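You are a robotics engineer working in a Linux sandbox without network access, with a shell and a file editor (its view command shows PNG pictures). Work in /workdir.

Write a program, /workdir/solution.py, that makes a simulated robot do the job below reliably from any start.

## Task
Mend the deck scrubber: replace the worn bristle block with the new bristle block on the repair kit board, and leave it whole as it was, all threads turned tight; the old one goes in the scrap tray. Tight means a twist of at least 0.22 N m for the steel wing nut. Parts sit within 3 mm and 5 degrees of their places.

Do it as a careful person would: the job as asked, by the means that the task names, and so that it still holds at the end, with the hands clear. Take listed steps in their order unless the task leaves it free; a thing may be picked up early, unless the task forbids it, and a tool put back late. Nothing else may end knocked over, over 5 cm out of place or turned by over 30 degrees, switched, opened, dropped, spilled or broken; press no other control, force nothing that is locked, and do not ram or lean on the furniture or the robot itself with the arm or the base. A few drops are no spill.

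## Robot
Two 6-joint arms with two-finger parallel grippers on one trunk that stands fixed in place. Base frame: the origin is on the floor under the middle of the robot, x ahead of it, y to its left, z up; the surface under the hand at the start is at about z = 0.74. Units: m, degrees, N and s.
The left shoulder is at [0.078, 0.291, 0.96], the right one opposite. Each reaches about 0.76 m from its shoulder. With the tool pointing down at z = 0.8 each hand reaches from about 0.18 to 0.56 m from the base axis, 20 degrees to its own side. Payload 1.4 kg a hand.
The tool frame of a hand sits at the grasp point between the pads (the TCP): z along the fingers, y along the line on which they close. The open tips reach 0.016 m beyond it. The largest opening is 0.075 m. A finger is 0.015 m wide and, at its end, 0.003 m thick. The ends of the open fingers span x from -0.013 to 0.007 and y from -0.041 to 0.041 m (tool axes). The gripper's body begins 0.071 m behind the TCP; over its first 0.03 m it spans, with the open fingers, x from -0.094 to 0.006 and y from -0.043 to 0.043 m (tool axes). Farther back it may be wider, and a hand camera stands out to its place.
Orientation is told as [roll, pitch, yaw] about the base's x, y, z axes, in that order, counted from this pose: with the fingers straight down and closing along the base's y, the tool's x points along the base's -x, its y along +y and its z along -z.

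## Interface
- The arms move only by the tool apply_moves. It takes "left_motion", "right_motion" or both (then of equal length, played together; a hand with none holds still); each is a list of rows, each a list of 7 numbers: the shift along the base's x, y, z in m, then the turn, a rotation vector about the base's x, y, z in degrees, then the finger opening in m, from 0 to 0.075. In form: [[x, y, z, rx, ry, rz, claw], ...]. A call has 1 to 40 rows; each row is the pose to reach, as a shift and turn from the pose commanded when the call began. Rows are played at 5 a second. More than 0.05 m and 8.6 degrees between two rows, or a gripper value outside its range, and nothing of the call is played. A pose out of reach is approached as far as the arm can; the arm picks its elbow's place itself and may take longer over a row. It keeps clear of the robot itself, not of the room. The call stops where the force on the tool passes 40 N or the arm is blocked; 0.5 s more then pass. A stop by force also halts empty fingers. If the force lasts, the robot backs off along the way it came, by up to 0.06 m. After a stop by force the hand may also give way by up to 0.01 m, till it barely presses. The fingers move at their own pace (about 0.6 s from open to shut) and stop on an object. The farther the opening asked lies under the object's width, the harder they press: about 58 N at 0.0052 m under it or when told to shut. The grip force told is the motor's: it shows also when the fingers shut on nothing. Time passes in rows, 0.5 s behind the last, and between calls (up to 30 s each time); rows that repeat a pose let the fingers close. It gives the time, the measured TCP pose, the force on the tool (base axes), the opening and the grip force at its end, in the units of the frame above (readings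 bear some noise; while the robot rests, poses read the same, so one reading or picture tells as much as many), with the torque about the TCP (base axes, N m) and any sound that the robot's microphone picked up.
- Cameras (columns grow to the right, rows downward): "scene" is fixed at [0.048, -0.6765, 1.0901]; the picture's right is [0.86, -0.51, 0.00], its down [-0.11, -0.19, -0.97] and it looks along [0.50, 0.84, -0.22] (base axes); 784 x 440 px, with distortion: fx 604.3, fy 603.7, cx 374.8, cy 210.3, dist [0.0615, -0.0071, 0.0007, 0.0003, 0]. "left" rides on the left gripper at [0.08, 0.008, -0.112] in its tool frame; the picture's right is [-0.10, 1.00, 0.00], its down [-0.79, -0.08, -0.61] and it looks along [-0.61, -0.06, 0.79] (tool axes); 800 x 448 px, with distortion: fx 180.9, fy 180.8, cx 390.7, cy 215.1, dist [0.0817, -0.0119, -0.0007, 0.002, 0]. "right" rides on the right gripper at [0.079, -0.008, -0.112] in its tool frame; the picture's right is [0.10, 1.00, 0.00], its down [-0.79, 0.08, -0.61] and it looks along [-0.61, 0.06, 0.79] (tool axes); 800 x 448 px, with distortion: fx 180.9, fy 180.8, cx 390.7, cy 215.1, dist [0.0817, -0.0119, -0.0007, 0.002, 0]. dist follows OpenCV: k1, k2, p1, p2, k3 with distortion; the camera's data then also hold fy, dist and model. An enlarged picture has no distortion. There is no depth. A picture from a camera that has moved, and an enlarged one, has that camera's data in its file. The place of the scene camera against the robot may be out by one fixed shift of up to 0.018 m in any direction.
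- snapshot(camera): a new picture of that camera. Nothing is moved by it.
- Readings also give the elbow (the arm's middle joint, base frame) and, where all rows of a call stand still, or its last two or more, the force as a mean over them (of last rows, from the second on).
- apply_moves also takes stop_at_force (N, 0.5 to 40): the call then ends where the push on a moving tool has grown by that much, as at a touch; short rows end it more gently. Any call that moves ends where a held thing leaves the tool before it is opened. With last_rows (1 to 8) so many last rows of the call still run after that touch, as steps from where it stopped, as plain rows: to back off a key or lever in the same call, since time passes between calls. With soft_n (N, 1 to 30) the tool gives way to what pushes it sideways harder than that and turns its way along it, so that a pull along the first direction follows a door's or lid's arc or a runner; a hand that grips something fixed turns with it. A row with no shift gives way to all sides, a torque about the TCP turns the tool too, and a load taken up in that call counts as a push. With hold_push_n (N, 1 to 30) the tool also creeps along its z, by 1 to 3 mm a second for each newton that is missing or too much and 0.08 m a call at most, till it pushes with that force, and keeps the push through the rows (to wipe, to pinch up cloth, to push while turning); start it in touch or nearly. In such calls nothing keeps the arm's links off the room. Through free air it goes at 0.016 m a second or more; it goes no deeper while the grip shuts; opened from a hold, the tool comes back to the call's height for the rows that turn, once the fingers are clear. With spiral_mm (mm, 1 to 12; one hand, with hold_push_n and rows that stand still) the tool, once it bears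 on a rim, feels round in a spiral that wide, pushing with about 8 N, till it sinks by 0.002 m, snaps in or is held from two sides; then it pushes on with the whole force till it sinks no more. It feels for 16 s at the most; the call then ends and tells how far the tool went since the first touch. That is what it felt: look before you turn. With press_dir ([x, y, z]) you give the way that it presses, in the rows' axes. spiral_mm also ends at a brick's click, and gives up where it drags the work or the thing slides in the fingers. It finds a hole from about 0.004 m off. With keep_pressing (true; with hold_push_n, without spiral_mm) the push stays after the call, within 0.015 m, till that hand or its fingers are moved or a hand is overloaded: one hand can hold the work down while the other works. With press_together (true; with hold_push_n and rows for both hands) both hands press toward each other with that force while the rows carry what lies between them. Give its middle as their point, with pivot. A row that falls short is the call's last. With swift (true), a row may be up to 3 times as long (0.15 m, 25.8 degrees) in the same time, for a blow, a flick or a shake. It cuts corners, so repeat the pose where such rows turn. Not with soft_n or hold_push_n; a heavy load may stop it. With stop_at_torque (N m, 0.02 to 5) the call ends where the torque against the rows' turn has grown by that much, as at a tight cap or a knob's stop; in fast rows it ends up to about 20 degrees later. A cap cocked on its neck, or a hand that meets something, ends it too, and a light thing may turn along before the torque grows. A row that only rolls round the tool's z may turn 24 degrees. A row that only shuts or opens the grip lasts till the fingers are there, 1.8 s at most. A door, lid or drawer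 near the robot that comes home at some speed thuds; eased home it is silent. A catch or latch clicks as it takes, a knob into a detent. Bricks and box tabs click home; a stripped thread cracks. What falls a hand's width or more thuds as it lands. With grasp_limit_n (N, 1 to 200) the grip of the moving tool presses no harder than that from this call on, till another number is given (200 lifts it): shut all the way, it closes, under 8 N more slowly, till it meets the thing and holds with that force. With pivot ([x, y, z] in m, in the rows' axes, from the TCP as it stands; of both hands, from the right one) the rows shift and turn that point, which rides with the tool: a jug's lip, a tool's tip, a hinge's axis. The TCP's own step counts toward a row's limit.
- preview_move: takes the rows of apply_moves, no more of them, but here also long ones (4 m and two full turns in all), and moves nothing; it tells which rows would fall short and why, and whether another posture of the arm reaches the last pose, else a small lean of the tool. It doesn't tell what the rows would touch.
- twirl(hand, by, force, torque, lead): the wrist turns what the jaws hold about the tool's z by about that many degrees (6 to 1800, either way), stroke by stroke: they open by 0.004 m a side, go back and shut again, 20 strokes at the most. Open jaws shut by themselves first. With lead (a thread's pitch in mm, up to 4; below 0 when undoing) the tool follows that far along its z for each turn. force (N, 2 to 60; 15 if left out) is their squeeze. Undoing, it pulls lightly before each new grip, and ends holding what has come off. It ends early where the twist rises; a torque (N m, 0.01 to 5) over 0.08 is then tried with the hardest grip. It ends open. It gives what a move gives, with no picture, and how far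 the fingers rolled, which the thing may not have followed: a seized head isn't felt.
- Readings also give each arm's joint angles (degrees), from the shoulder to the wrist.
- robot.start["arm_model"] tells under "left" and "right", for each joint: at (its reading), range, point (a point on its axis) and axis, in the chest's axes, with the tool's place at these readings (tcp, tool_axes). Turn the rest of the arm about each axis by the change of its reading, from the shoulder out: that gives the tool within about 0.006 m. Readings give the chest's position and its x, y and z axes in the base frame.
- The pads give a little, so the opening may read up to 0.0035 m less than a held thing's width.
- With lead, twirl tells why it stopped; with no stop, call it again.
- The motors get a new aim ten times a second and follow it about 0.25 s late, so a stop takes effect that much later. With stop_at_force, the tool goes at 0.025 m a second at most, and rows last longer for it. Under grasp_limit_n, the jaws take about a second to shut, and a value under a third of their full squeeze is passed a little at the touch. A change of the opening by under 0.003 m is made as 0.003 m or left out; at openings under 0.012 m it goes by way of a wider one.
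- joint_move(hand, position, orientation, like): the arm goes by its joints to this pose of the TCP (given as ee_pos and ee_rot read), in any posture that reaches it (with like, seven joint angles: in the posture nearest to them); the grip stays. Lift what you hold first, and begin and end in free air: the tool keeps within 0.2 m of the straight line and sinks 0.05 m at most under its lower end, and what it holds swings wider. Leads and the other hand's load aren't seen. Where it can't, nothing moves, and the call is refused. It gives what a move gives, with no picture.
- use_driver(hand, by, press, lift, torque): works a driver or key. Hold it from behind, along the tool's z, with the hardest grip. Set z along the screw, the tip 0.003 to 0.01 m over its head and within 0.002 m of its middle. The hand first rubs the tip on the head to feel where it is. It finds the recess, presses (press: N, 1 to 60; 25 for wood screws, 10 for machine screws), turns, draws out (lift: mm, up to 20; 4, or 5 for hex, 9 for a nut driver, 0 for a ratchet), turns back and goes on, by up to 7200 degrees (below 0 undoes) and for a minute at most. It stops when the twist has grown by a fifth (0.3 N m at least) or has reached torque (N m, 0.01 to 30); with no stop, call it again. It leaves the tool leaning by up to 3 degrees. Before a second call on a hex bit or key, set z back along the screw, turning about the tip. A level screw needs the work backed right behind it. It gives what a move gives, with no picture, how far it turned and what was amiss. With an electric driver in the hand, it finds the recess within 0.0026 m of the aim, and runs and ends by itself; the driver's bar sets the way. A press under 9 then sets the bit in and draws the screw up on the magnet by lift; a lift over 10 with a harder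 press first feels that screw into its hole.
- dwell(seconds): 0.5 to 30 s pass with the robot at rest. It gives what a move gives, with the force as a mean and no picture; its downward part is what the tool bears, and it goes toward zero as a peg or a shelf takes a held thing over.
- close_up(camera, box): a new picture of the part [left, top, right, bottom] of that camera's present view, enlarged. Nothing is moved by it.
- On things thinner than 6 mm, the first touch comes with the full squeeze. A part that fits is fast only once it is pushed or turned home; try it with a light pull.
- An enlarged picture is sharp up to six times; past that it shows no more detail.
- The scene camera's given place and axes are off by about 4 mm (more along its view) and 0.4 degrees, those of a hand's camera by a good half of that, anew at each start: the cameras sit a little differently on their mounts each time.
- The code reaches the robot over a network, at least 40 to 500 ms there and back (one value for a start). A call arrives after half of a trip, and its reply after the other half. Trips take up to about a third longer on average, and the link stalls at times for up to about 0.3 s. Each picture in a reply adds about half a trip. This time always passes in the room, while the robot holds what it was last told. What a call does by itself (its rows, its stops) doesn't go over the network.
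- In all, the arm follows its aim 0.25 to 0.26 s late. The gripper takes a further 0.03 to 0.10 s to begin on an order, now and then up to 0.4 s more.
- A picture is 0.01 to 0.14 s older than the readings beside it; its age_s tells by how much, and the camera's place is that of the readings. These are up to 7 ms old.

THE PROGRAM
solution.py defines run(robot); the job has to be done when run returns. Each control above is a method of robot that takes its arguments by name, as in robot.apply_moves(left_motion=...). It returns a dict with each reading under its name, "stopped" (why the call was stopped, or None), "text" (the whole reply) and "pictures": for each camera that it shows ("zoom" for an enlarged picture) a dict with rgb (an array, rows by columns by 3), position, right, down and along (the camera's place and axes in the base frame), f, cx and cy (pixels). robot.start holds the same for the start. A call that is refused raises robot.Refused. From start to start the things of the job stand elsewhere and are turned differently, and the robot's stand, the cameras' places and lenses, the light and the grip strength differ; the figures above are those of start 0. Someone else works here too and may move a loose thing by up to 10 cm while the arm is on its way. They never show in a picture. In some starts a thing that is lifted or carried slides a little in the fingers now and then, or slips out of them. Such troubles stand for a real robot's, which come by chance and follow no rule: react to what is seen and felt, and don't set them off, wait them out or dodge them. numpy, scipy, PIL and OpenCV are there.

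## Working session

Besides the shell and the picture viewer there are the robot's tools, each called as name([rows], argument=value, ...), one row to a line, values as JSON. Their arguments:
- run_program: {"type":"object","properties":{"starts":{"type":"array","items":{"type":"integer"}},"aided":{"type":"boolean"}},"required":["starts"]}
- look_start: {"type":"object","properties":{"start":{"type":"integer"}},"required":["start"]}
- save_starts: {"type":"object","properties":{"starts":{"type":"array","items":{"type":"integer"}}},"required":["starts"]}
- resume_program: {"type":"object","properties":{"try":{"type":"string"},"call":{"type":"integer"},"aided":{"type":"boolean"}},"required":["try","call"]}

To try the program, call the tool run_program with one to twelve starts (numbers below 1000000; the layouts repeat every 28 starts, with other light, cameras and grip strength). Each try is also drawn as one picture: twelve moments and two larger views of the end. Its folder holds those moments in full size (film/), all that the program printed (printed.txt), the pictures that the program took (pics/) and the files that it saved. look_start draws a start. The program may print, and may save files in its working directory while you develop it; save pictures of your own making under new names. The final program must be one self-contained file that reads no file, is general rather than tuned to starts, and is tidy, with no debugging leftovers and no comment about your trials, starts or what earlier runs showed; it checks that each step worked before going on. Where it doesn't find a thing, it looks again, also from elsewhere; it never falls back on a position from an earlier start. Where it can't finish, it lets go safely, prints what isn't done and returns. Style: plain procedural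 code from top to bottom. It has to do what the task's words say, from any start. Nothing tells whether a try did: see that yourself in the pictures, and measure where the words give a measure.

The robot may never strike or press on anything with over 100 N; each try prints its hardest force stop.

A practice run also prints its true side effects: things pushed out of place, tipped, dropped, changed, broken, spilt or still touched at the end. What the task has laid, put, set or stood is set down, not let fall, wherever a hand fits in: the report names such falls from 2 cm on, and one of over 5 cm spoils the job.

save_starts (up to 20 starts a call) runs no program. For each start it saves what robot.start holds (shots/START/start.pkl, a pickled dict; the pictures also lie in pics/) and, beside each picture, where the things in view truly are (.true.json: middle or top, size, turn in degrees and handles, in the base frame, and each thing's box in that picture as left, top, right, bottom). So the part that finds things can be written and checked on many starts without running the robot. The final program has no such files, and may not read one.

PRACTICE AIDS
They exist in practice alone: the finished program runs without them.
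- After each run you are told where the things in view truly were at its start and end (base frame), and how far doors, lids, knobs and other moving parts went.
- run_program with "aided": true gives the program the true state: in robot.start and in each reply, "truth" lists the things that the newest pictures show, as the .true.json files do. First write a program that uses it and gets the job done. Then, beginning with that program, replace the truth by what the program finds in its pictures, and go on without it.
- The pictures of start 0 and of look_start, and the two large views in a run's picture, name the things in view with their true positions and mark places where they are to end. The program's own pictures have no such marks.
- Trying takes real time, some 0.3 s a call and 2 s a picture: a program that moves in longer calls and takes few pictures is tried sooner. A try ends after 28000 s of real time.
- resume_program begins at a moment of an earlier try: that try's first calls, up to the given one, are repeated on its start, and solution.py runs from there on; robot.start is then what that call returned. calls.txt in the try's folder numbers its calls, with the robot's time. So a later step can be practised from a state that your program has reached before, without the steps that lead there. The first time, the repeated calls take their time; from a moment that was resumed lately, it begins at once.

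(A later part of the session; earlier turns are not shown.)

```bash
cd /workdir/dev/s; cat c_vision.py d_arm.py
```

```text
# ---------------------------------------------------------------- fitting shapes to a picture
# A scene is a list of (shape, pose in the camera's frame).

WIDE_VIEW, WORK_VIEW, LOW_VIEW, TIP_VIEW = [190, 10, 590, 234], [220, 70, 560, 260], [220, 130, 560, 320], [315, 150, 465, 234]
SHADES = dict(red=(16, -7, -9), blue=(-8, -2, 10), gold=(9, 1, -10), orange=(18, -2, -16), wood=(6, 0, -6),
              grey=(-5, -5, -3), black=(-5, -5, -5), dark=(-10, -10, -10))
HUES = dict(red=(358, 12, 0.22), orange=(21, 11, 0.42), gold=(42, 13, 0.5), blue=(217, 15, 0.3))


def project(view, points):
    depth = np.maximum(points[..., 2], 0.1)
    x, y = points[..., 0] / depth, points[..., 1] / depth
    if 'dist' in view:
        k1, k2, p1, p2, k3 = view['dist']
        r2 = x * x + y * y
        gain = 1 + r2 * (k1 + r2 * (k2 + r2 * k3))
        x, y = x * gain + 2 * p1 * x * y + p2 * (r2 + 2 * x * x), y * gain + p1 * (r2 + 2 * y * y) + 2 * p2 * x * y
        x = np.where(r2 > 5.5, 1e3, x)
    return np.stack([view['cx'] + view['f'] * x, view['cy'] + view.get('fy', view['f']) * y], -1)


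def camera_pose(view):
    return pose(square(np.array([view['right'], view['down'], view['along']]).T), np.array(view['position']) * 1000)


def in_picture(view, points, border=4):
    pixels, (height, width) = project(view, points), view['rgb'].shape[:2]
    return (points[..., 2] > 20) & (pixels >= border).all(-1) & (pixels < (width - border, height - border)).all(-1)


def tint(view, colour):
    """How much each pixel looks like this colour, from 0 to 1."""
    if 'hsv' not in view:
        view['hsv'] = cv2.cvtColor(cv2.GaussianBlur(view['rgb'].astype(np.float32) / 255, (0, 0), 0.8), cv2.COLOR_RGB2HSV)
    if colour not in view:
        hue, saturation, value = cv2.split(view['hsv'])
        middle, width, faintest = HUES[colour]
        ramps = ((width - np.abs(wrap(hue - middle))) / 6, (saturation - faintest) / 0.1, (value - 0.12) / 0.06)
        view[colour] = cv2.morphologyEx(np.clip(np.array(ramps) + 0.5, 0, 1).prod(0), cv2.MORPH_CLOSE, np.ones((9, 9)))
    return view[colour]


def lookup(image, pixels):
    u, v = np.rint(pixels[..., 0]).astype(int), np.rint(pixels[..., 1]).astype(int)
    height, width = image.shape
    return np.where((u >= 0) & (u < width) & (v >= 0) & (v < height), image[v.clip(0, height - 1), u.clip(0, width - 1)], 0)


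def trace(scene, rays, shrink=0.0):
    """Depth (in ray lengths) and colour of the first solid on each ray from the camera."""
    depth, colour = np.full(len(rays), np.inf), np.full(len(rays), '', 'U8')
    for shape, T in scene:
        eye, local = inverse(T)[:3, 3], rays @ T[:3, :3]
        for body in shape:
            slope = body.planes[:, :3] @ local.T
            cut = -(body.planes[:, :3] @ eye + body.planes[:, 3] + shrink)[:, None] / np.where(slope == 0, 1e-12, slope)
            enter, leave = np.where(slope < 0, cut, 0).max(0), np.where(slope >= 0, cut, np.inf).min(0)
            hit = (enter < leave) & (enter < depth)
            depth[hit], colour[hit] = enter[hit], body.colour
    return depth, colour


def outline(view, shape, T, screens, gap=6):
    """Points along the visible edges of a shape, and the edges' directions, in the shape's frame."""
    eye, starts, ends = inverse(T)[:3, 3], [], []
    for body in shape:
        if body.edges:
            left, right = ((body.left * (eye - body.a)).sum(1) > 0), ((body.right * (eye - body.a)).sum(1) > 0)
            drawn = (left != right) | (left & right & body.sharp)
            starts.append(body.a[drawn])
            ends.append(body.b[drawn])
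    starts, along = np.vstack(starts), np.vstack(ends) - np.vstack(starts)
    lengths = np.linalg.norm(along, axis=1)
    counts = np.ceil(lengths / 0.7).astype(int)
    edge = np.repeat(np.arange(len(counts)), counts)
    stride = along[edge] / counts[edge, None]
    points = starts[edge] + stride * (np.arange(len(edge)) - (np.cumsum(counts) - counts)[edge] + 0.5)[:, None]
    run = np.linalg.norm(project(view, carry(T, points + stride)) - project(view, carry(T, points)), axis=1)
    seen = np.diff(np.cumsum(run * in_picture(view, carry(T, points))) // gap, prepend=0) > 0
    seen[seen] = trace([(shape, T)] + screens, carry(T, points[seen]), 0.2)[0] >= 1
    return points[seen], (along / lengths[:, None])[edge[seen]]


def rays_through(view, pixels):
    return np.c_[(pixels - (view['cx'], view['cy'])) / view['f'], np.ones(len(pixels))]


def nearest_edges(view, scene, points, directions, reach):
    """For each outline point of the scene's first shape: the picture's edge near it, the way across, and a weight.

    Far off, only the step in colour that the scene foretells counts; close by, any edge that is not against it."""
    if 'smooth' not in view:
        view['smooth'] = cv2.GaussianBlur(np.sqrt(view['rgb'].astype(np.float32) / 255), (0, 0), 0.7)
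    pixels = project(view, carry(scene[0][1], points))
    along = project(view, carry(scene[0][1], points + 0.1 * directions)) - pixels
    along /= np.linalg.norm(along, axis=1)[:, None] + 1e-12
    across = along[:, ::-1] * (-1, 1)
    sides = trace(scene, rays_through(view, np.vstack([pixels + 2 * across, pixels - 2 * across])))[1]
    foretold = np.subtract(*np.array([SHADES.get(side, (0, 0, 0)) for side in sides]).reshape(2, -1, 3)) / 100
    size = np.linalg.norm(foretold, axis=1)

    steps = np.arange(-reach - 1.5, reach + 1.51, 0.5)
    grid = pixels[:, None] + steps[:, None] * across[:, None]
    profile = sum(cv2.remap(view['smooth'], (grid + k * along[:, None]).astype(np.float32), None, cv2.INTER_LINEAR,
                            borderMode=cv2.BORDER_REPLICATE) for k in range(-2, 3))
    change, steps = (profile[:, 4:] - profile[:, :-4]) / 10, steps[3:-3]
    agreed = (change * foretold[:, None]).sum(-1) / (size[:, None] + 1e-9)
    grey = change.mean(-1)
    strength = np.sqrt(grey ** 2 + 3 * ((change - grey[..., None]) ** 2).sum(-1)) * (agreed > -0.004)
    if reach > 4 and np.mean(size > 0.05) > 0.15:
        strength = 1.7 * agreed.clip(0) * (size > 0.05)[:, None]

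    before, peak, after = strength[:, :-2], strength[:, 1:-1], strength[:, 2:]
    merit = np.where((peak >= before) & (peak > after), peak * np.exp(-0.5 * (steps / (0.7 * reach)) ** 2), 0)
    best = np.arange(len(points)), merit.argmax(1)
    before, peak, after = before[best], peak[best], after[best]
    offset = steps[best[1]] + 0.5 * np.clip(0.5 * (before - after) / np.minimum(before - 2 * peak + after, -1e-9), -1, 1)
    return pixels + offset[:, None] * across, across, (merit[best] > 0) * np.clip((peak - 0.004) / 0.03, 0, 1)


def fit(view, shape, T, screens, reaches=(8, 5, 3, 2), spread=(20, 20, 20, 10, 10, 10), riders=()):
    """Pull a shape onto the picture's edges; `spread` is how far (mm, degrees) it may be from T in its own axes.

    Screens and riders may hide it; the riders' poses count from the shape's. Gives the pose, the share of the visible
    outline that lies on edges, and the number of points on that outline."""
    first, stiffness = T, np.diag(1 / np.square(spread, dtype=float))
    for reach in reaches:
        others = screens + [(other, T @ where) for other, where in riders]
        points, directions = outline(view, shape, T, others, 10 if reach > 4 else 6)
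        if len(points) < 8:
            return first, 0.0, 0
        found, across, weight = nearest_edges(view, [(shape, T)] + others, points, directions, reach)
        for power in (1, 1, 2, 2):
            misses = [((project(view, carry(T @ twist(step), points)) - found) * across).sum(1)
                      for step in np.eye(7, 6, -1) * 0.01]
            J = (np.array(misses[1:]) - misses[0]).T / 0.01
            trust = weight / (1 + (misses[0] / (0.3 * reach)) ** 2) ** power
            T = T @ twist(-np.linalg.solve(J.T @ (J * trust[:, None]) + stiffness,
                                           J.T @ (trust * misses[0]) + stiffness @ untwist(inverse(first) @ T)))
    return T, np.mean(np.minimum(2 * weight, 1) * np.exp(-0.5 * (misses[0] / 0.7) ** 2)), len(points)


def best_fit(view, shape, guesses, screens, reaches, spread):
    """The best of the fits from several guesses, and its score."""
    fits = [fit(view, shape, guess, screens, reaches, spread) for guess in guesses]
    return max(fits, key=lambda found: found[1] * found[2] ** 0.5)[:2]


def around(T, distance):
    return [T @ place(x * distance, y * distance) for x, y in ((0, 0), (1, 0), (-1, 0), (0, 1), (0, -1))]


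def evidence(view, colour, screens):
    """For each pixel, how much it speaks for this colour; nothing where a known thing is the cause."""
    image = ((tint(view, colour) - 0.4) / 0.6).astype(np.float32)
    for shape, T in screens:
        for body in shape:
            corners = carry(T, body.points)
            pixels = project(view, corners)[(corners[:, 2] > 5) & (np.abs(project(view, corners)) < 5000).all(1)]
            if body.colour in (colour, 'dark') and len(pixels) > 2:
                cv2.fillConvexPoly(image, cv2.convexHull(pixels.astype(np.int32)), 0)
    return image


def coloured_points(view, shape, T, gap):
    """Points about `gap` apart on those faces of a shape at T that are turned to the camera, by colour."""
    eye, corners = inverse(view['frame'])[:3, 3], carry(T, np.vstack([body.points for body in shape]))
    sight = corners.mean(0) - eye
    sideways = np.linalg.svd(sight[None])[2][1:]
    spans = (corners - corners.mean(0)) @ sideways.T * 1.3
    grid = np.meshgrid(*[np.arange(low, high, gap) for low, high in zip(spans.min(0), spans.max(0))])
    rays = sight + np.stack(grid, -1).reshape(-1, 2) @ sideways
    depth, colours = trace([(shape, place(*-eye) @ T)], rays)
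    return {colour: eye + rays[colours == colour] * depth[colours == colour, None] for colour in HUES if colour in colours}


def search(view, shape, T, screens, reach, step, turns):
    """Slide a shape about on its level and turn it, to where its colours fit best. Gives the pose and its merit (up to 1)."""
    line = np.arange(-reach, reach + 0.1, step)
    shifts = np.stack(np.meshgrid(line, line, [0]), -1).reshape(-1, 1, 3)
    images = {body.colour: None for body in shape if body.colour in HUES}
    images = {colour: evidence(view, colour, screens) for colour in images}
    size = np.ptp(np.vstack([body.points for body in shape]), axis=0)
    found = []
    for turn in turns:
        turned = place(*T[:3, 3], turn) @ pose(T[:3, :3])
        patches = coloured_points(view, shape, turned, np.sqrt(size[0] * size[1]) / 15)
        score = sum(lookup(images[colour], project(view, carry(view['frame'], points + shifts))).sum(1)
                    for colour, points in patches.items())
        found.append((score.max(), place(*shifts[score.argmax(), 0]) @ turned, sum(map(len, patches.values()))))
    score, T, count = max(found, key=lambda entry: entry[0])
    return T, score / count


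def transformed(shape, T):
    return [solid(carry(T, body.points), body.colour, body.edges) for body in shape]


# ---------------------------------------------------------------- the hands: where they truly are, and moving them
# All goals are true tool poses in the holder's frame. Each hand learns from its own camera by how much its joints
# read wrong and where the holder stands (its `belief`: six joint offsets, then the holder's x, y, z and yaw).

def read_pose(hand):
    reply = hand.job.reply
    R = Rotation.from_euler('xyz', reply[hand.name + '_ee_rot'], degrees=True).as_matrix() @ DOWN
    return pose(R, np.array(reply[hand.name + '_ee_pos']) * 1000)


def new_hand(job, name, side):
    hand = SimpleNamespace(name=name, side=side, job=job, arm=arm_model(job.reply, name), belief=np.zeros(10), trim=np.zeros(6),
                           doubt=np.diag(np.square([1.5] * 3 + [3.0] * 3 + [0] * 4)), mount=None, load=None, claw=75.0)
    hand.command = hand.aim = hand.goal = read_pose(hand)
    hand.last_seen = angles(hand)
    return hand


def angles(hand):
    return np.array(hand.job.reply[hand.name + '_joint angles'])[JOINTS]


def opening(hand):
    return hand.job.reply[hand.name + '_gripper_width'] * 1000


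def holder_frame(hand):
    return place(*hand.belief[6:])


def true_pose(hand, belief=None):
    belief = hand.belief if belief is None else belief
    error = inverse(forward(hand.arm, angles(hand))[0]) @ forward(hand.arm, angles(hand) + belief[:6])[0]
    return inverse(place(*belief[6:])) @ read_pose(hand) @ error


def learn(hand, seen):
    """One step of a Kalman filter, from a tool pose that was seen."""
    hand.doubt += np.diag(np.r_[0.15 + 0.01 * np.abs(angles(hand) - hand.last_seen), np.zeros(4)] ** 2)
    hand.last_seen, before = angles(hand), hand.belief
    for _ in range(3):
        now = true_pose(hand)
        J = np.array([difference(now, true_pose(hand, hand.belief + step)) for step in np.eye(10) * 0.01]).T / 0.01
        gain = hand.doubt @ J.T @ np.linalg.inv(J @ hand.doubt @ J.T + np.diag([0.1 ** 2] * 6))
        hand.belief = before + gain @ (difference(now, seen) + J @ (hand.belief - before))
    hand.doubt = hand.doubt - gain @ J @ hand.doubt


def reachable(hand, *goals):
    """Whether the arm gets to all these goals with its elbow bent and its joints clear of their stops."""
    limits = hand.arm.limits + hand.belief[:6, None] + np.outer([2, 2, 24, 2, 2, 1.5], [1, -1])
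    wanted = [holder_frame(hand) @ goal for goal in goals]
    return all(backward(hand.arm, T, np.r_[hand.arm.rest[:5], np.clip(attitude(T)[5], -100, 100)], limits)[1] < 0.5 for T in wanted)


def play(hand, poses, **options):
    """Play a list of commanded poses. Tells whether the robot stopped early."""
    job = hand.job
    for first in range(0, len(poses), 40):
        options[hand.name + '_motion'] = [[*map(float, difference(hand.command, T) / (1000, 1000, 1000, 1, 1, 1)), hand.claw / 1000]
                                          for T in poses[first:first + 40]]
        job.reply = job.robot.apply_moves(**options)
        hand.command = poses[first:first + 40][-1]
        raw(hand)  # DBG
        stopped = job.reply['stopped'] or 'out of reach' in job.reply['text']
        if stopped:
            hand.command = hand.aim = read_pose(hand)
            hand.goal, hand.trim = true_pose(hand), np.zeros(6)
        if hand.load:
            hand.load.pose = true_pose(hand) @ hand.held
            if opening(hand) < hand.width - 2:
                lost, hand.load = hand.load, None
                raise Trouble('the %s slipped out of the fingers' % lost.name)
        if stopped:
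            return True
    return False


def move(hand, *goals, step=10, turn=6, **options):
    """Go through the goals in rows of at most `step` mm and `turn` degrees."""
    joints, last, poses = angles(hand) + hand.belief[:6], hand.command, []
    for hand.goal in goals:
        wanted = holder_frame(hand) @ hand.goal
        joints = backward(hand.arm, wanted, joints, hand.arm.limits + [-10, 10])[0]
        hand.aim = wanted @ inverse(forward(hand.arm, joints)[0]) @ forward(hand.arm, joints - hand.belief[:6])[0]
        leg = difference(last, moved(hand.aim, hand.trim))
        count = int(max(1, np.ceil(np.linalg.norm(leg[:3]) / step - 0.05), np.ceil(np.linalg.norm(leg[3:]) / turn - 0.05)))
        poses += [moved(last, leg * (k + 1) / count) for k in range(count)]
        last = poses[-1]
    return play(hand, poses, **options)


def way_to(hand, goals):
    """Poses that take the fingertips straight through the goals; the fins never swing past the robot's side."""
    frame = holder_frame(hand)
    marks = [attitude(frame @ T) for T in [true_pose(hand), *goals]]
    return [inverse(frame) @ from_attitude(a + share * (b - a)) for a, b in zip(marks, marks[1:])
            for share in np.linspace(0, 1, int(np.linalg.norm((b - a)[3:]) // 7.5) + 2)[1:]]


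def travel(hand, *goals, step=35):
    """Go through free air."""
    for _ in range(2):
        hand.trim = np.zeros(6)
        stopped = move(hand, *way_to(hand, goals), step=step, turn=8)
        lag = difference(read_pose(hand), hand.command)
        if not stopped and np.linalg.norm(lag[:3]) < 15 and np.linalg.norm(lag[3:]) < 6:
            return
        note('RESYNC', lag, stopped, hand.job.reply['text'][:200].replace('\n', ' '))  # DBG
        hand.command, goals = read_pose(hand), goals[-1:]
    raise Trouble('the %s hand does not get where it has to go' % hand.name)


def lifted(hand, T, height):
    """The tool pose T with the fingertips at this height at least, and nearer to the shoulder if the reach asks for it."""
    T = raised(T, max(0, height - carry(T, FINGERTIP)[2]))
    back = (carry(inverse(holder_frame(hand)), hand.arm.points[0]) - T[:3, 3])[:2]
    return next((near for near in (place(*back * share) @ T for share in np.arange(0, 0.2, 0.015)) if reachable(hand, near)), T)


def fly(hand, goal):
    """Go to a goal by a way that leads over everything on the board."""
    if np.linalg.norm(difference(true_pose(hand), goal) / (20, 20, np.inf, 15, 15, 15)) > 1:
        travel(hand, lifted(hand, true_pose(hand), 90), lifted(hand, goal, 90), goal)
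    else:
        travel(hand, goal)


def park(hand):
    """Take a hand up and back to its own side."""
    goal = inverse(holder_frame(hand)) @ tool((300, 330 * hand.side, 960), 0, 10)
    if np.linalg.norm(difference(true_pose(hand), goal)) > 30:
        travel(hand, lifted(hand, true_pose(hand), 110), goal)


def jaws(hand, claw, **options):
    hand.claw = claw
    play(hand, [hand.command] * 3, **options)
    return opening(hand)


def shortfall(hand):
    """By how much the soft joints miss their aim, along the holder's axes."""
    return difference(read_pose(hand), hand.aim)[:3] @ holder_frame(hand)[:3, :3]


def correct(hand, gain):
    """Make up for the shortfall in later moves."""
    hand.trim += gain * np.clip(difference(read_pose(hand), hand.aim), -5, 5)


def settle(hand, goal, within=0.6):
    """Creep up on a goal in free air."""
    for _ in range(6):
        move(hand, goal)
        if np.linalg.norm(shortfall(hand) * (1, 1, 0.4)) < within:
            return
        correct(hand, 0.4)


def descend(hand, goal, heights=(11, 0)):
    """Come down on a goal in stages, each of which corrects the one before. Tells how far above it the hand has stopped."""
    for height in heights:
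        correct(hand, 0.8)
        move(hand, raised(goal, height), step=5)
    note('   descend', difference(true_pose(hand), goal)[:3])  # DBG
    return true_pose(hand)[2, 3] - goal[2, 3]


def grasp(hand, goal, width, **options):
    """Come down around a thing and shut the fingers. If they don't meet its width, open them and go back up."""
    claw, hover = hand.claw, hand.goal
    if descend(hand, goal) < 3.5 and abs(jaws(hand, 0, **options) - width) < 1.8:
        return True
    show(hand, 'MISSED')  # DBG
    jaws(hand, claw)
    move(hand, hover)
    return False


def release(hand, claw, rise):
    hand.load = None
    jaws(hand, claw)
    move(hand, raised(hand.goal, rise))
```

```bash
cd /workdir/dev/s; cat e_find.py f1_nut.py
```

```text
# ---------------------------------------------------------------- looking

def new_part(job, name, shape, T, fixed=False):
    """A thing on the board with its pose in the holder's frame; a fixed one sits in the holder and helps to find it."""
    job.parts[name] = SimpleNamespace(name=name, shape=shape, pose=T, fixed=fixed)
    return job.parts[name]


def picture(hand, box):
    view = dict(hand.job.robot.close_up(camera=hand.name, box=box)['pictures']['zoom'])
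    view['frame'] = (inverse(camera_pose(view)) @ read_pose(hand) if hand.mount is None else hand.mount) @ inverse(true_pose(hand))
    return view


def calibrate(hand):
    """Find the open fingertips against the bare table, which tells how the camera sits on its mount."""
    for y in (190, 100, 280):
        travel(hand, tool((410, y * hand.side, 945), 0, 25))
        view = picture(hand, TIP_VIEW)
        mount, score = best_fit(view, finger_shape(opening(hand)), around(view['frame'] @ true_pose(hand), 3), [],
                                (14, 8, 5, 3, 2), (4, 4, 4, 0.1, 0.1, 0.1))
        note('mount', hand.name, untwist(inverse(view['frame'] @ true_pose(hand)) @ mount), score)  # DBG
        if score > 0.22:
            hand.mount = mount
            return
    raise Trouble('the %s camera does not show its fingers' % hand.name)


def hand_screens(hand, without=None):
    """What rides with the hand and hides the view."""
    load = [(hand.load.shape, hand.mount @ hand.held)] if hand.load and hand.load is not without else []
    return [(finger_shape(opening(hand), 1.5), hand.mount)] + load


def screens(hand, view, without):
    """Everything known that may hide a part from this hand's camera."""
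    parts = [part for part in hand.job.parts.values() if part is not without and part is not hand.load]
    return [(part.shape, view['frame'] @ part.pose) for part in parts] + hand_screens(hand, without)


def assembly(job):
    return [body for part in job.parts.values() if part.fixed for body in transformed(part.shape, part.pose)]


def register(hand, view, frame, far):
    """Fit the holder and all that sits in it; from far off first along with the board, which it stands a little loose on."""
    fixed, fingers = assembly(hand.job), hand_screens(hand)
    loose = [(part.shape, part.pose) for part in hand.job.parts.values() if not part.fixed and part is not hand.load]
    if far:
        frame = fit(view, fixed + BOARD, frame, fingers, (20, 12, 7), riders=[item for item in loose if item[0] is not hand.job.parts['board'].shape])[0]
    return fit(view, fixed, frame, fingers, (5, 3, 2, 2) if far else (7, 5, 3, 2, 2), riders=loose)


def align(hand, view):
    """Bring the view and the hand's belief into line with how the holder shows in the view. Tells whether it does show."""
    fits = [register(hand, view, view['frame'], False)]
    for guess in around(view['frame'], 5) + around(view['frame'], 11)[1:]:
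        fits.append(register(hand, view, guess, True))
        frame, score, count = max(fits, key=lambda found: found[1])
        if len(fits) >= 3 and score > 0.47:
            break
    note('look', hand.name, difference(true_pose(hand), inverse(frame) @ hand.mount), np.array([f[1] for f in fits]), count)  # DBG
    view['score'] = score  # DBG
    if score > 0.4 and count > 100:
        view['frame'] = frame
        learn(hand, inverse(frame) @ hand.mount)
    record(hand, view)  # DBG
    return view['frame'] is frame


def look(hand, box=WORK_VIEW):
    """A picture of the holder from where the hand is."""
    view = picture(hand, box)
    if not align(hand, view):
        hand.lost = True
        raise Trouble('the %s hand has lost sight of the holder' % hand.name)
    return view


def find_holder(hand):
    """Look for the holder from high up, by its colours and then by its edges."""
    job = hand.job
    for x, y in ((430, 100), (370, 20), (440, 200), (330, 160)):
        travel(hand, inverse(holder_frame(hand)) @ tool((x, y * hand.side, 965), 0, 10))
        view, fingers = picture(hand, WIDE_VIEW), hand_screens(hand)
        T = inverse(holder_frame(hand)) @ place(x + 30, 0, BOARD_LEVEL)
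        for reach, step, turns in ((200, 10, range(-90, 91, 6)), (15, 3, range(-8, 9, 2))):
            T, merit = search(view, assembly(job), T, fingers, reach, step, turns)
        T = holder_frame(hand) @ T
        note('holder', hand.name, T[:3, 3], heading(T), merit)  # DBG
        hand.belief[6:] = *T[:3, 3], heading(T)
        hand.doubt[6:, 6:] += np.diag(np.square([20, 20, 5, 4]))
        view['frame'] = hand.mount @ inverse(true_pose(hand))
        if merit > 0.1 and align(hand, view):
            hand.lost = False
            return view
    raise Trouble('the scrubber is nowhere to be seen')


def brass(view, slot):
    """How much of a slot shows bright new bristles."""
    points = [(x, slot + y, 52) for x in range(25, 66, 10) for y in (-8, 0, 8)]
    return lookup(tint(view, 'gold'), project(view, carry(view['frame'], points))).mean()


def see(hand, view, part, guesses, spread, reaches=(10, 6, 3, 2)):
    """Fit a part to a view. Gives its pose and the score of the fit."""
    T, score = best_fit(view, part.shape, [view['frame'] @ guess for guess in guesses], screens(hand, view, part), reaches, spread)
    T = inverse(view['frame']) @ T
    note('see', part.name, untwist(T), score)  # DBG
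    record(hand, view, part.name, {part.name: T}, score)  # DBG
    return T, score


def take(hand, part, guess, spread, box):
    """Measure how a part sits in the fingers."""
    view = picture(hand, box)
    T, score = see(hand, view, part, around(true_pose(hand) @ guess, 2), spread)
    if score < 0.35:
        raise Trouble('the %s does not show in the fingers' % part.name)
    note('   held', part.name, untwist(inverse(true_pose(hand) @ guess) @ T))  # DBG
    if hand.load is not part:
        hand.load, hand.width = part, opening(hand)
    hand.held, part.pose, part.fixed = inverse(true_pose(hand)) @ T, T, False


def holding(hand, T):
    """The tool pose that has the held part at T."""
    return T @ inverse(hand.held)


# ---------------------------------------------------------------- the wing nut
# Its angle is that of the wing which points to the blocks, and grows as it is undone.

PITCH, NUT_FREE, WING, HUB = 1.25, 35.5, 2.8, 15.4
THREAD, WING_TORQUE, HUB_TORQUE = 2200, 0.75, 1.3


def wing_grip(job, angle):
    """The near wing between the fingertips; the hand can go right round the stud like this."""
    return place(z=job.nut_level, yaw=angle) @ tool((-14, 0, 12), 0, job.nut_lean)


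def hub_grip(job, angle):
    """The hub between the fingertips, so that they drive the wings like a fork."""
    return place(z=job.nut_level, yaw=angle) @ tool((-2, 0, 2), 0, 40, at=TIP_CORNER)


def choose_nut_hand(job):
    for job.nut_lean in (7, 10, 13, 16):
        for hand in job.hands:
            if reachable(hand, *[raised(wing_grip(job, angle), 12) for angle in (-98, -45, 0, 45, 78)]):
                return hand
    raise Trouble('the wing nut is out of reach')


def wind_to(job, angle):
    """Note that the nut has turned to this angle."""
    job.turned += angle - job.nut_angle
    job.nut_level = np.clip(job.nut_level + (angle - job.nut_angle) * PITCH / 360, NUT_SEAT, NUT_FREE)
    job.nut_angle = angle
    job.parts['wing nut'].pose = place(z=job.nut_level, yaw=angle + 90)


def see_wings(job, hand):
    """Look at the nut on the stud. Tells by how much its angle differs from what was thought."""
    nut = job.parts['wing nut']
    guesses = [nut.pose @ place(yaw=turn) for turn in range(0, 180, 12)]
    T, score = see(hand, look(hand), nut, guesses, (0.3, 0.3, 2, 0.1, 0.1, 10), (6, 4, 3, 2))
    if score < 0.3:
        raise Trouble('the wing nut does not show on the stud')
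    change = wrap(heading(T) - heading(nut.pose), 180)
    job.nut_level += 0.25 * (T[2, 3] - 0.8 - job.nut_level)
    wind_to(job, job.nut_angle + change)
    return change


def hand_angle(T):
    return wrap(heading(T) + 180)


def resistance(hand, sense):
    return -sense * hand.job.reply[hand.name + '_moment'][2]


def grip_nut(job, sense, strong):
    """Grip the nut for a stroke: by a wing, or if a strong grip is wanted and there is room for it, by the hub."""
    hand = job.nut_hand

    def choice():
        job.nut_angle = wrap(job.nut_angle + 8 + 10 * sense, 180) - 8 - 10 * sense
        return hub_grip if strong and -63 < sense * job.nut_angle < 20 else wing_grip

    for _ in range(6):
        grip = choice()
        hand.claw = 22 if grip is hub_grip else 13
        travel(hand, raised(grip(job, min(job.nut_angle, 83)), 24))
        change = see_wings(job, hand)
        if abs(change) < 10 and choice() is grip and grasp(hand, grip(job, min(job.nut_angle, 83)), HUB if grip is hub_grip else WING):
            job.pinch = opening(hand)
            return grip
    raise Trouble('the fingers do not get hold of the wing nut')


def wind(job, grip, end, limit):
    """Turn the hand about the stud to `end`. Tells whether the nut withstood the torque `limit`, or pried the fingers apart."""
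    hand = job.nut_hand
    sense, wary = np.sign(end - hand_angle(hand.goal)), 0
    trail = []  # DBG
    while sense * (end - hand_angle(hand.goal)) > 1:
        angle = hand_angle(hand.goal)
        if wary <= 0 and abs(resistance(hand, sense)) < 0.3 * limit and abs(end - angle) > 20:
            rows = np.linspace(angle, end, int(abs(end - angle) / (6 if grip is wing_grip else 3)) + 2)[1:]
            wary = 3 * move(hand, *[grip(job, row) for row in rows], stop_at_torque=0.33 * limit)
        elif move(hand, grip(job, angle + np.clip(end - angle, -2.5, 2.5))):
            return True
        else:
            wary -= 1
        trail.append('%.0f:%.0f/%.2f/%.1f%s' % (hand_angle(hand.goal), hand_angle(true_pose(hand)), resistance(hand, sense), opening(hand), job.reply.get('sound') or ''))  # DBG
        pried = grip is wing_grip and opening(hand) > job.pinch + 1.1
        if resistance(hand, sense) > (0.25 if pried else limit):
            note('stroke STALL', grip.__name__, 'from', job.nut_angle, 'turned', job.turned, 'level', job.nut_level, 't', job.reply['time'], ' '.join(trail))  # DBG
            return True
    note('stroke', grip.__name__, 'from', job.nut_angle, 'turned', job.turned, 'level', job.nut_level, 't', job.reply['time'], ' '.join(trail))  # DBG
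    return False


def holds_fast(job):
    """A tight nut withstands the way back too, unlike one that has caught on a block. It is then turned tight again."""
    hand = job.nut_hand
    angle, reached = hand_angle(hand.goal), resistance(hand, -1)
    return wind(job, wing_grip, angle + 20, max(0.7 * reached, 0.35)) and wind(job, wing_grip, angle - 10, WING_TORQUE)


def stroke(job, sense):
    """Grip the nut, turn it on and let go. Tells whether it is tight.

    Near their seat the wings may catch on the corners of the blocks, and then need the stronger grip."""
    hand = job.nut_hand
    grip = grip_nut(job, sense, job.caught)
    if grip is wing_grip:
        job.caught = wind(job, grip, 90 * sense - 8, WING_TORQUE)
    else:
        job.caught = False
        wind(job, grip, job.nut_angle + sense * min(65, 65 - sense * job.nut_angle), HUB_TORQUE)
    tight = sense < 0 and job.caught and holds_fast(job)
    reached = hand_angle(true_pose(hand))
    wind_to(job, reached if grip is wing_grip else reached - sense * min(20, abs(reached - job.nut_angle)))
    hand.goal = grip(job, reached)
    release(hand, 22 if grip is hub_grip else 13, 24)
    return tight


def unscrew(job):
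    """Turn the nut until its thread has run out and its wings stand along the bar."""
    fly(job.nut_hand, raised(wing_grip(job, -90), 50))
    see_wings(job, job.nut_hand)
    for _ in range(45):
        if job.turned > THREAD + 70 and abs(wrap(job.nut_angle - 85, 180)) < 12:
            return
        stroke(job, 1)
    raise Trouble('the wing nut does not come loose')


def tighten(job):
    fly(job.nut_hand, raised(wing_grip(job, 80), 50))
    see_wings(job, job.nut_hand)
    for _ in range(45):
        if stroke(job, -1):
            note('TIGHT angle', job.nut_angle, 'turned', job.turned, 'level', job.nut_level)  # DBG
            return
    raise Trouble('the wing nut does not get tight')


def pick_nut(job):
    """Take the nut by its far wing, which leaves it in the camera's sight."""
    hand, nut = job.nut_hand, job.parts['wing nut']
    grip = tool((0, -14, 12), -90, 10)
    hand.claw = 13
    for height in (50, 24, 24, 24):
        nut.pose = place(*nut.pose[:3, 3], wrap(heading(nut.pose), 180))
        fly(hand, raised(nut.pose @ grip, height))
        guesses = [guess @ place(yaw=turn) for guess in around(nut.pose, 3) for turn in (-12, 0, 12)]
        T, score = see(hand, look(hand), nut, guesses, (4, 4, 0.3, 0.1, 0.1, 10))
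        if score < 0.4:
            raise Trouble('the wing nut is not where it was')
        nut.pose = place(*T[:3, 3], heading(T))
        if height < 50 and grasp(hand, nut.pose @ grip, WING):
            return take(hand, nut, inverse(grip), (3, 3, 3, 3, 3, 3), TIP_VIEW)
    raise Trouble('the fingers do not get hold of the wing nut')


def lay_nut_aside(job):
    hand, nut = job.nut_hand, job.parts['wing nut']
    spot = place(-25, 60, PLATE_TOP) if job.slot < 0 else place(-68, 170, 0)
    pick_nut(job)
    move(hand, raised(hand.goal, STUD_TOP + 6 - nut.pose[2, 3]), step=3)
    look(hand)
    take(hand, nut, hand.held, (3, 3, 3, 3, 3, 3), TIP_VIEW)
    if nut.pose[2, 3] < STUD_TOP:
        raise Trouble('the wing nut does not come off')
    travel(hand, holding(hand, place(-27, 0, STUD_TOP + 6)), holding(hand, raised(spot, 34 - spot[2, 3])), holding(hand, raised(spot, 20)), step=15)
    descend(hand, holding(hand, raised(spot, -1)))
    nut.pose = place(*nut.pose[:2, 3], spot[2, 3], heading(nut.pose))
    release(hand, 13, 40)


def put_nut_on(job):
    hand, nut = job.nut_hand, job.parts['wing nut']
    over = place(z=STUD_TOP + 4)
    pick_nut(job)
    travel(hand, raised(hand.goal, STUD_TOP + 6 - nut.pose[2, 3]), holding(hand, raised(over, 2)), step=15)
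    for _ in range(4):
        take(hand, nut, hand.held, (3, 3, 3, 3, 3, 3), TIP_VIEW)
        for _ in range(3):
            settle(hand, holding(hand, over), 0.4)
            look(hand)
            if np.linalg.norm((true_pose(hand) @ hand.held)[:2, 3]) < 0.6:
                break
        move(hand, holding(hand, place(z=NUT_FREE - 2)), step=1.5)
        look(hand)
        take(hand, nut, hand.held, (3, 3, 3, 3, 3, 3), TIP_VIEW)
        if nut.pose[2, 3] < STUD_TOP - 0.9 and np.linalg.norm(nut.pose[:2, 3]) < 2.5:
            job.nut_level, job.nut_angle, job.turned, job.caught = NUT_FREE, heading(nut.pose) + 90, 0, False
            wind_to(job, job.nut_angle)
            return release(hand, 13, 24)
        move(hand, holding(hand, over), step=3)
    raise Trouble('the wing nut does not go onto the stud')
```

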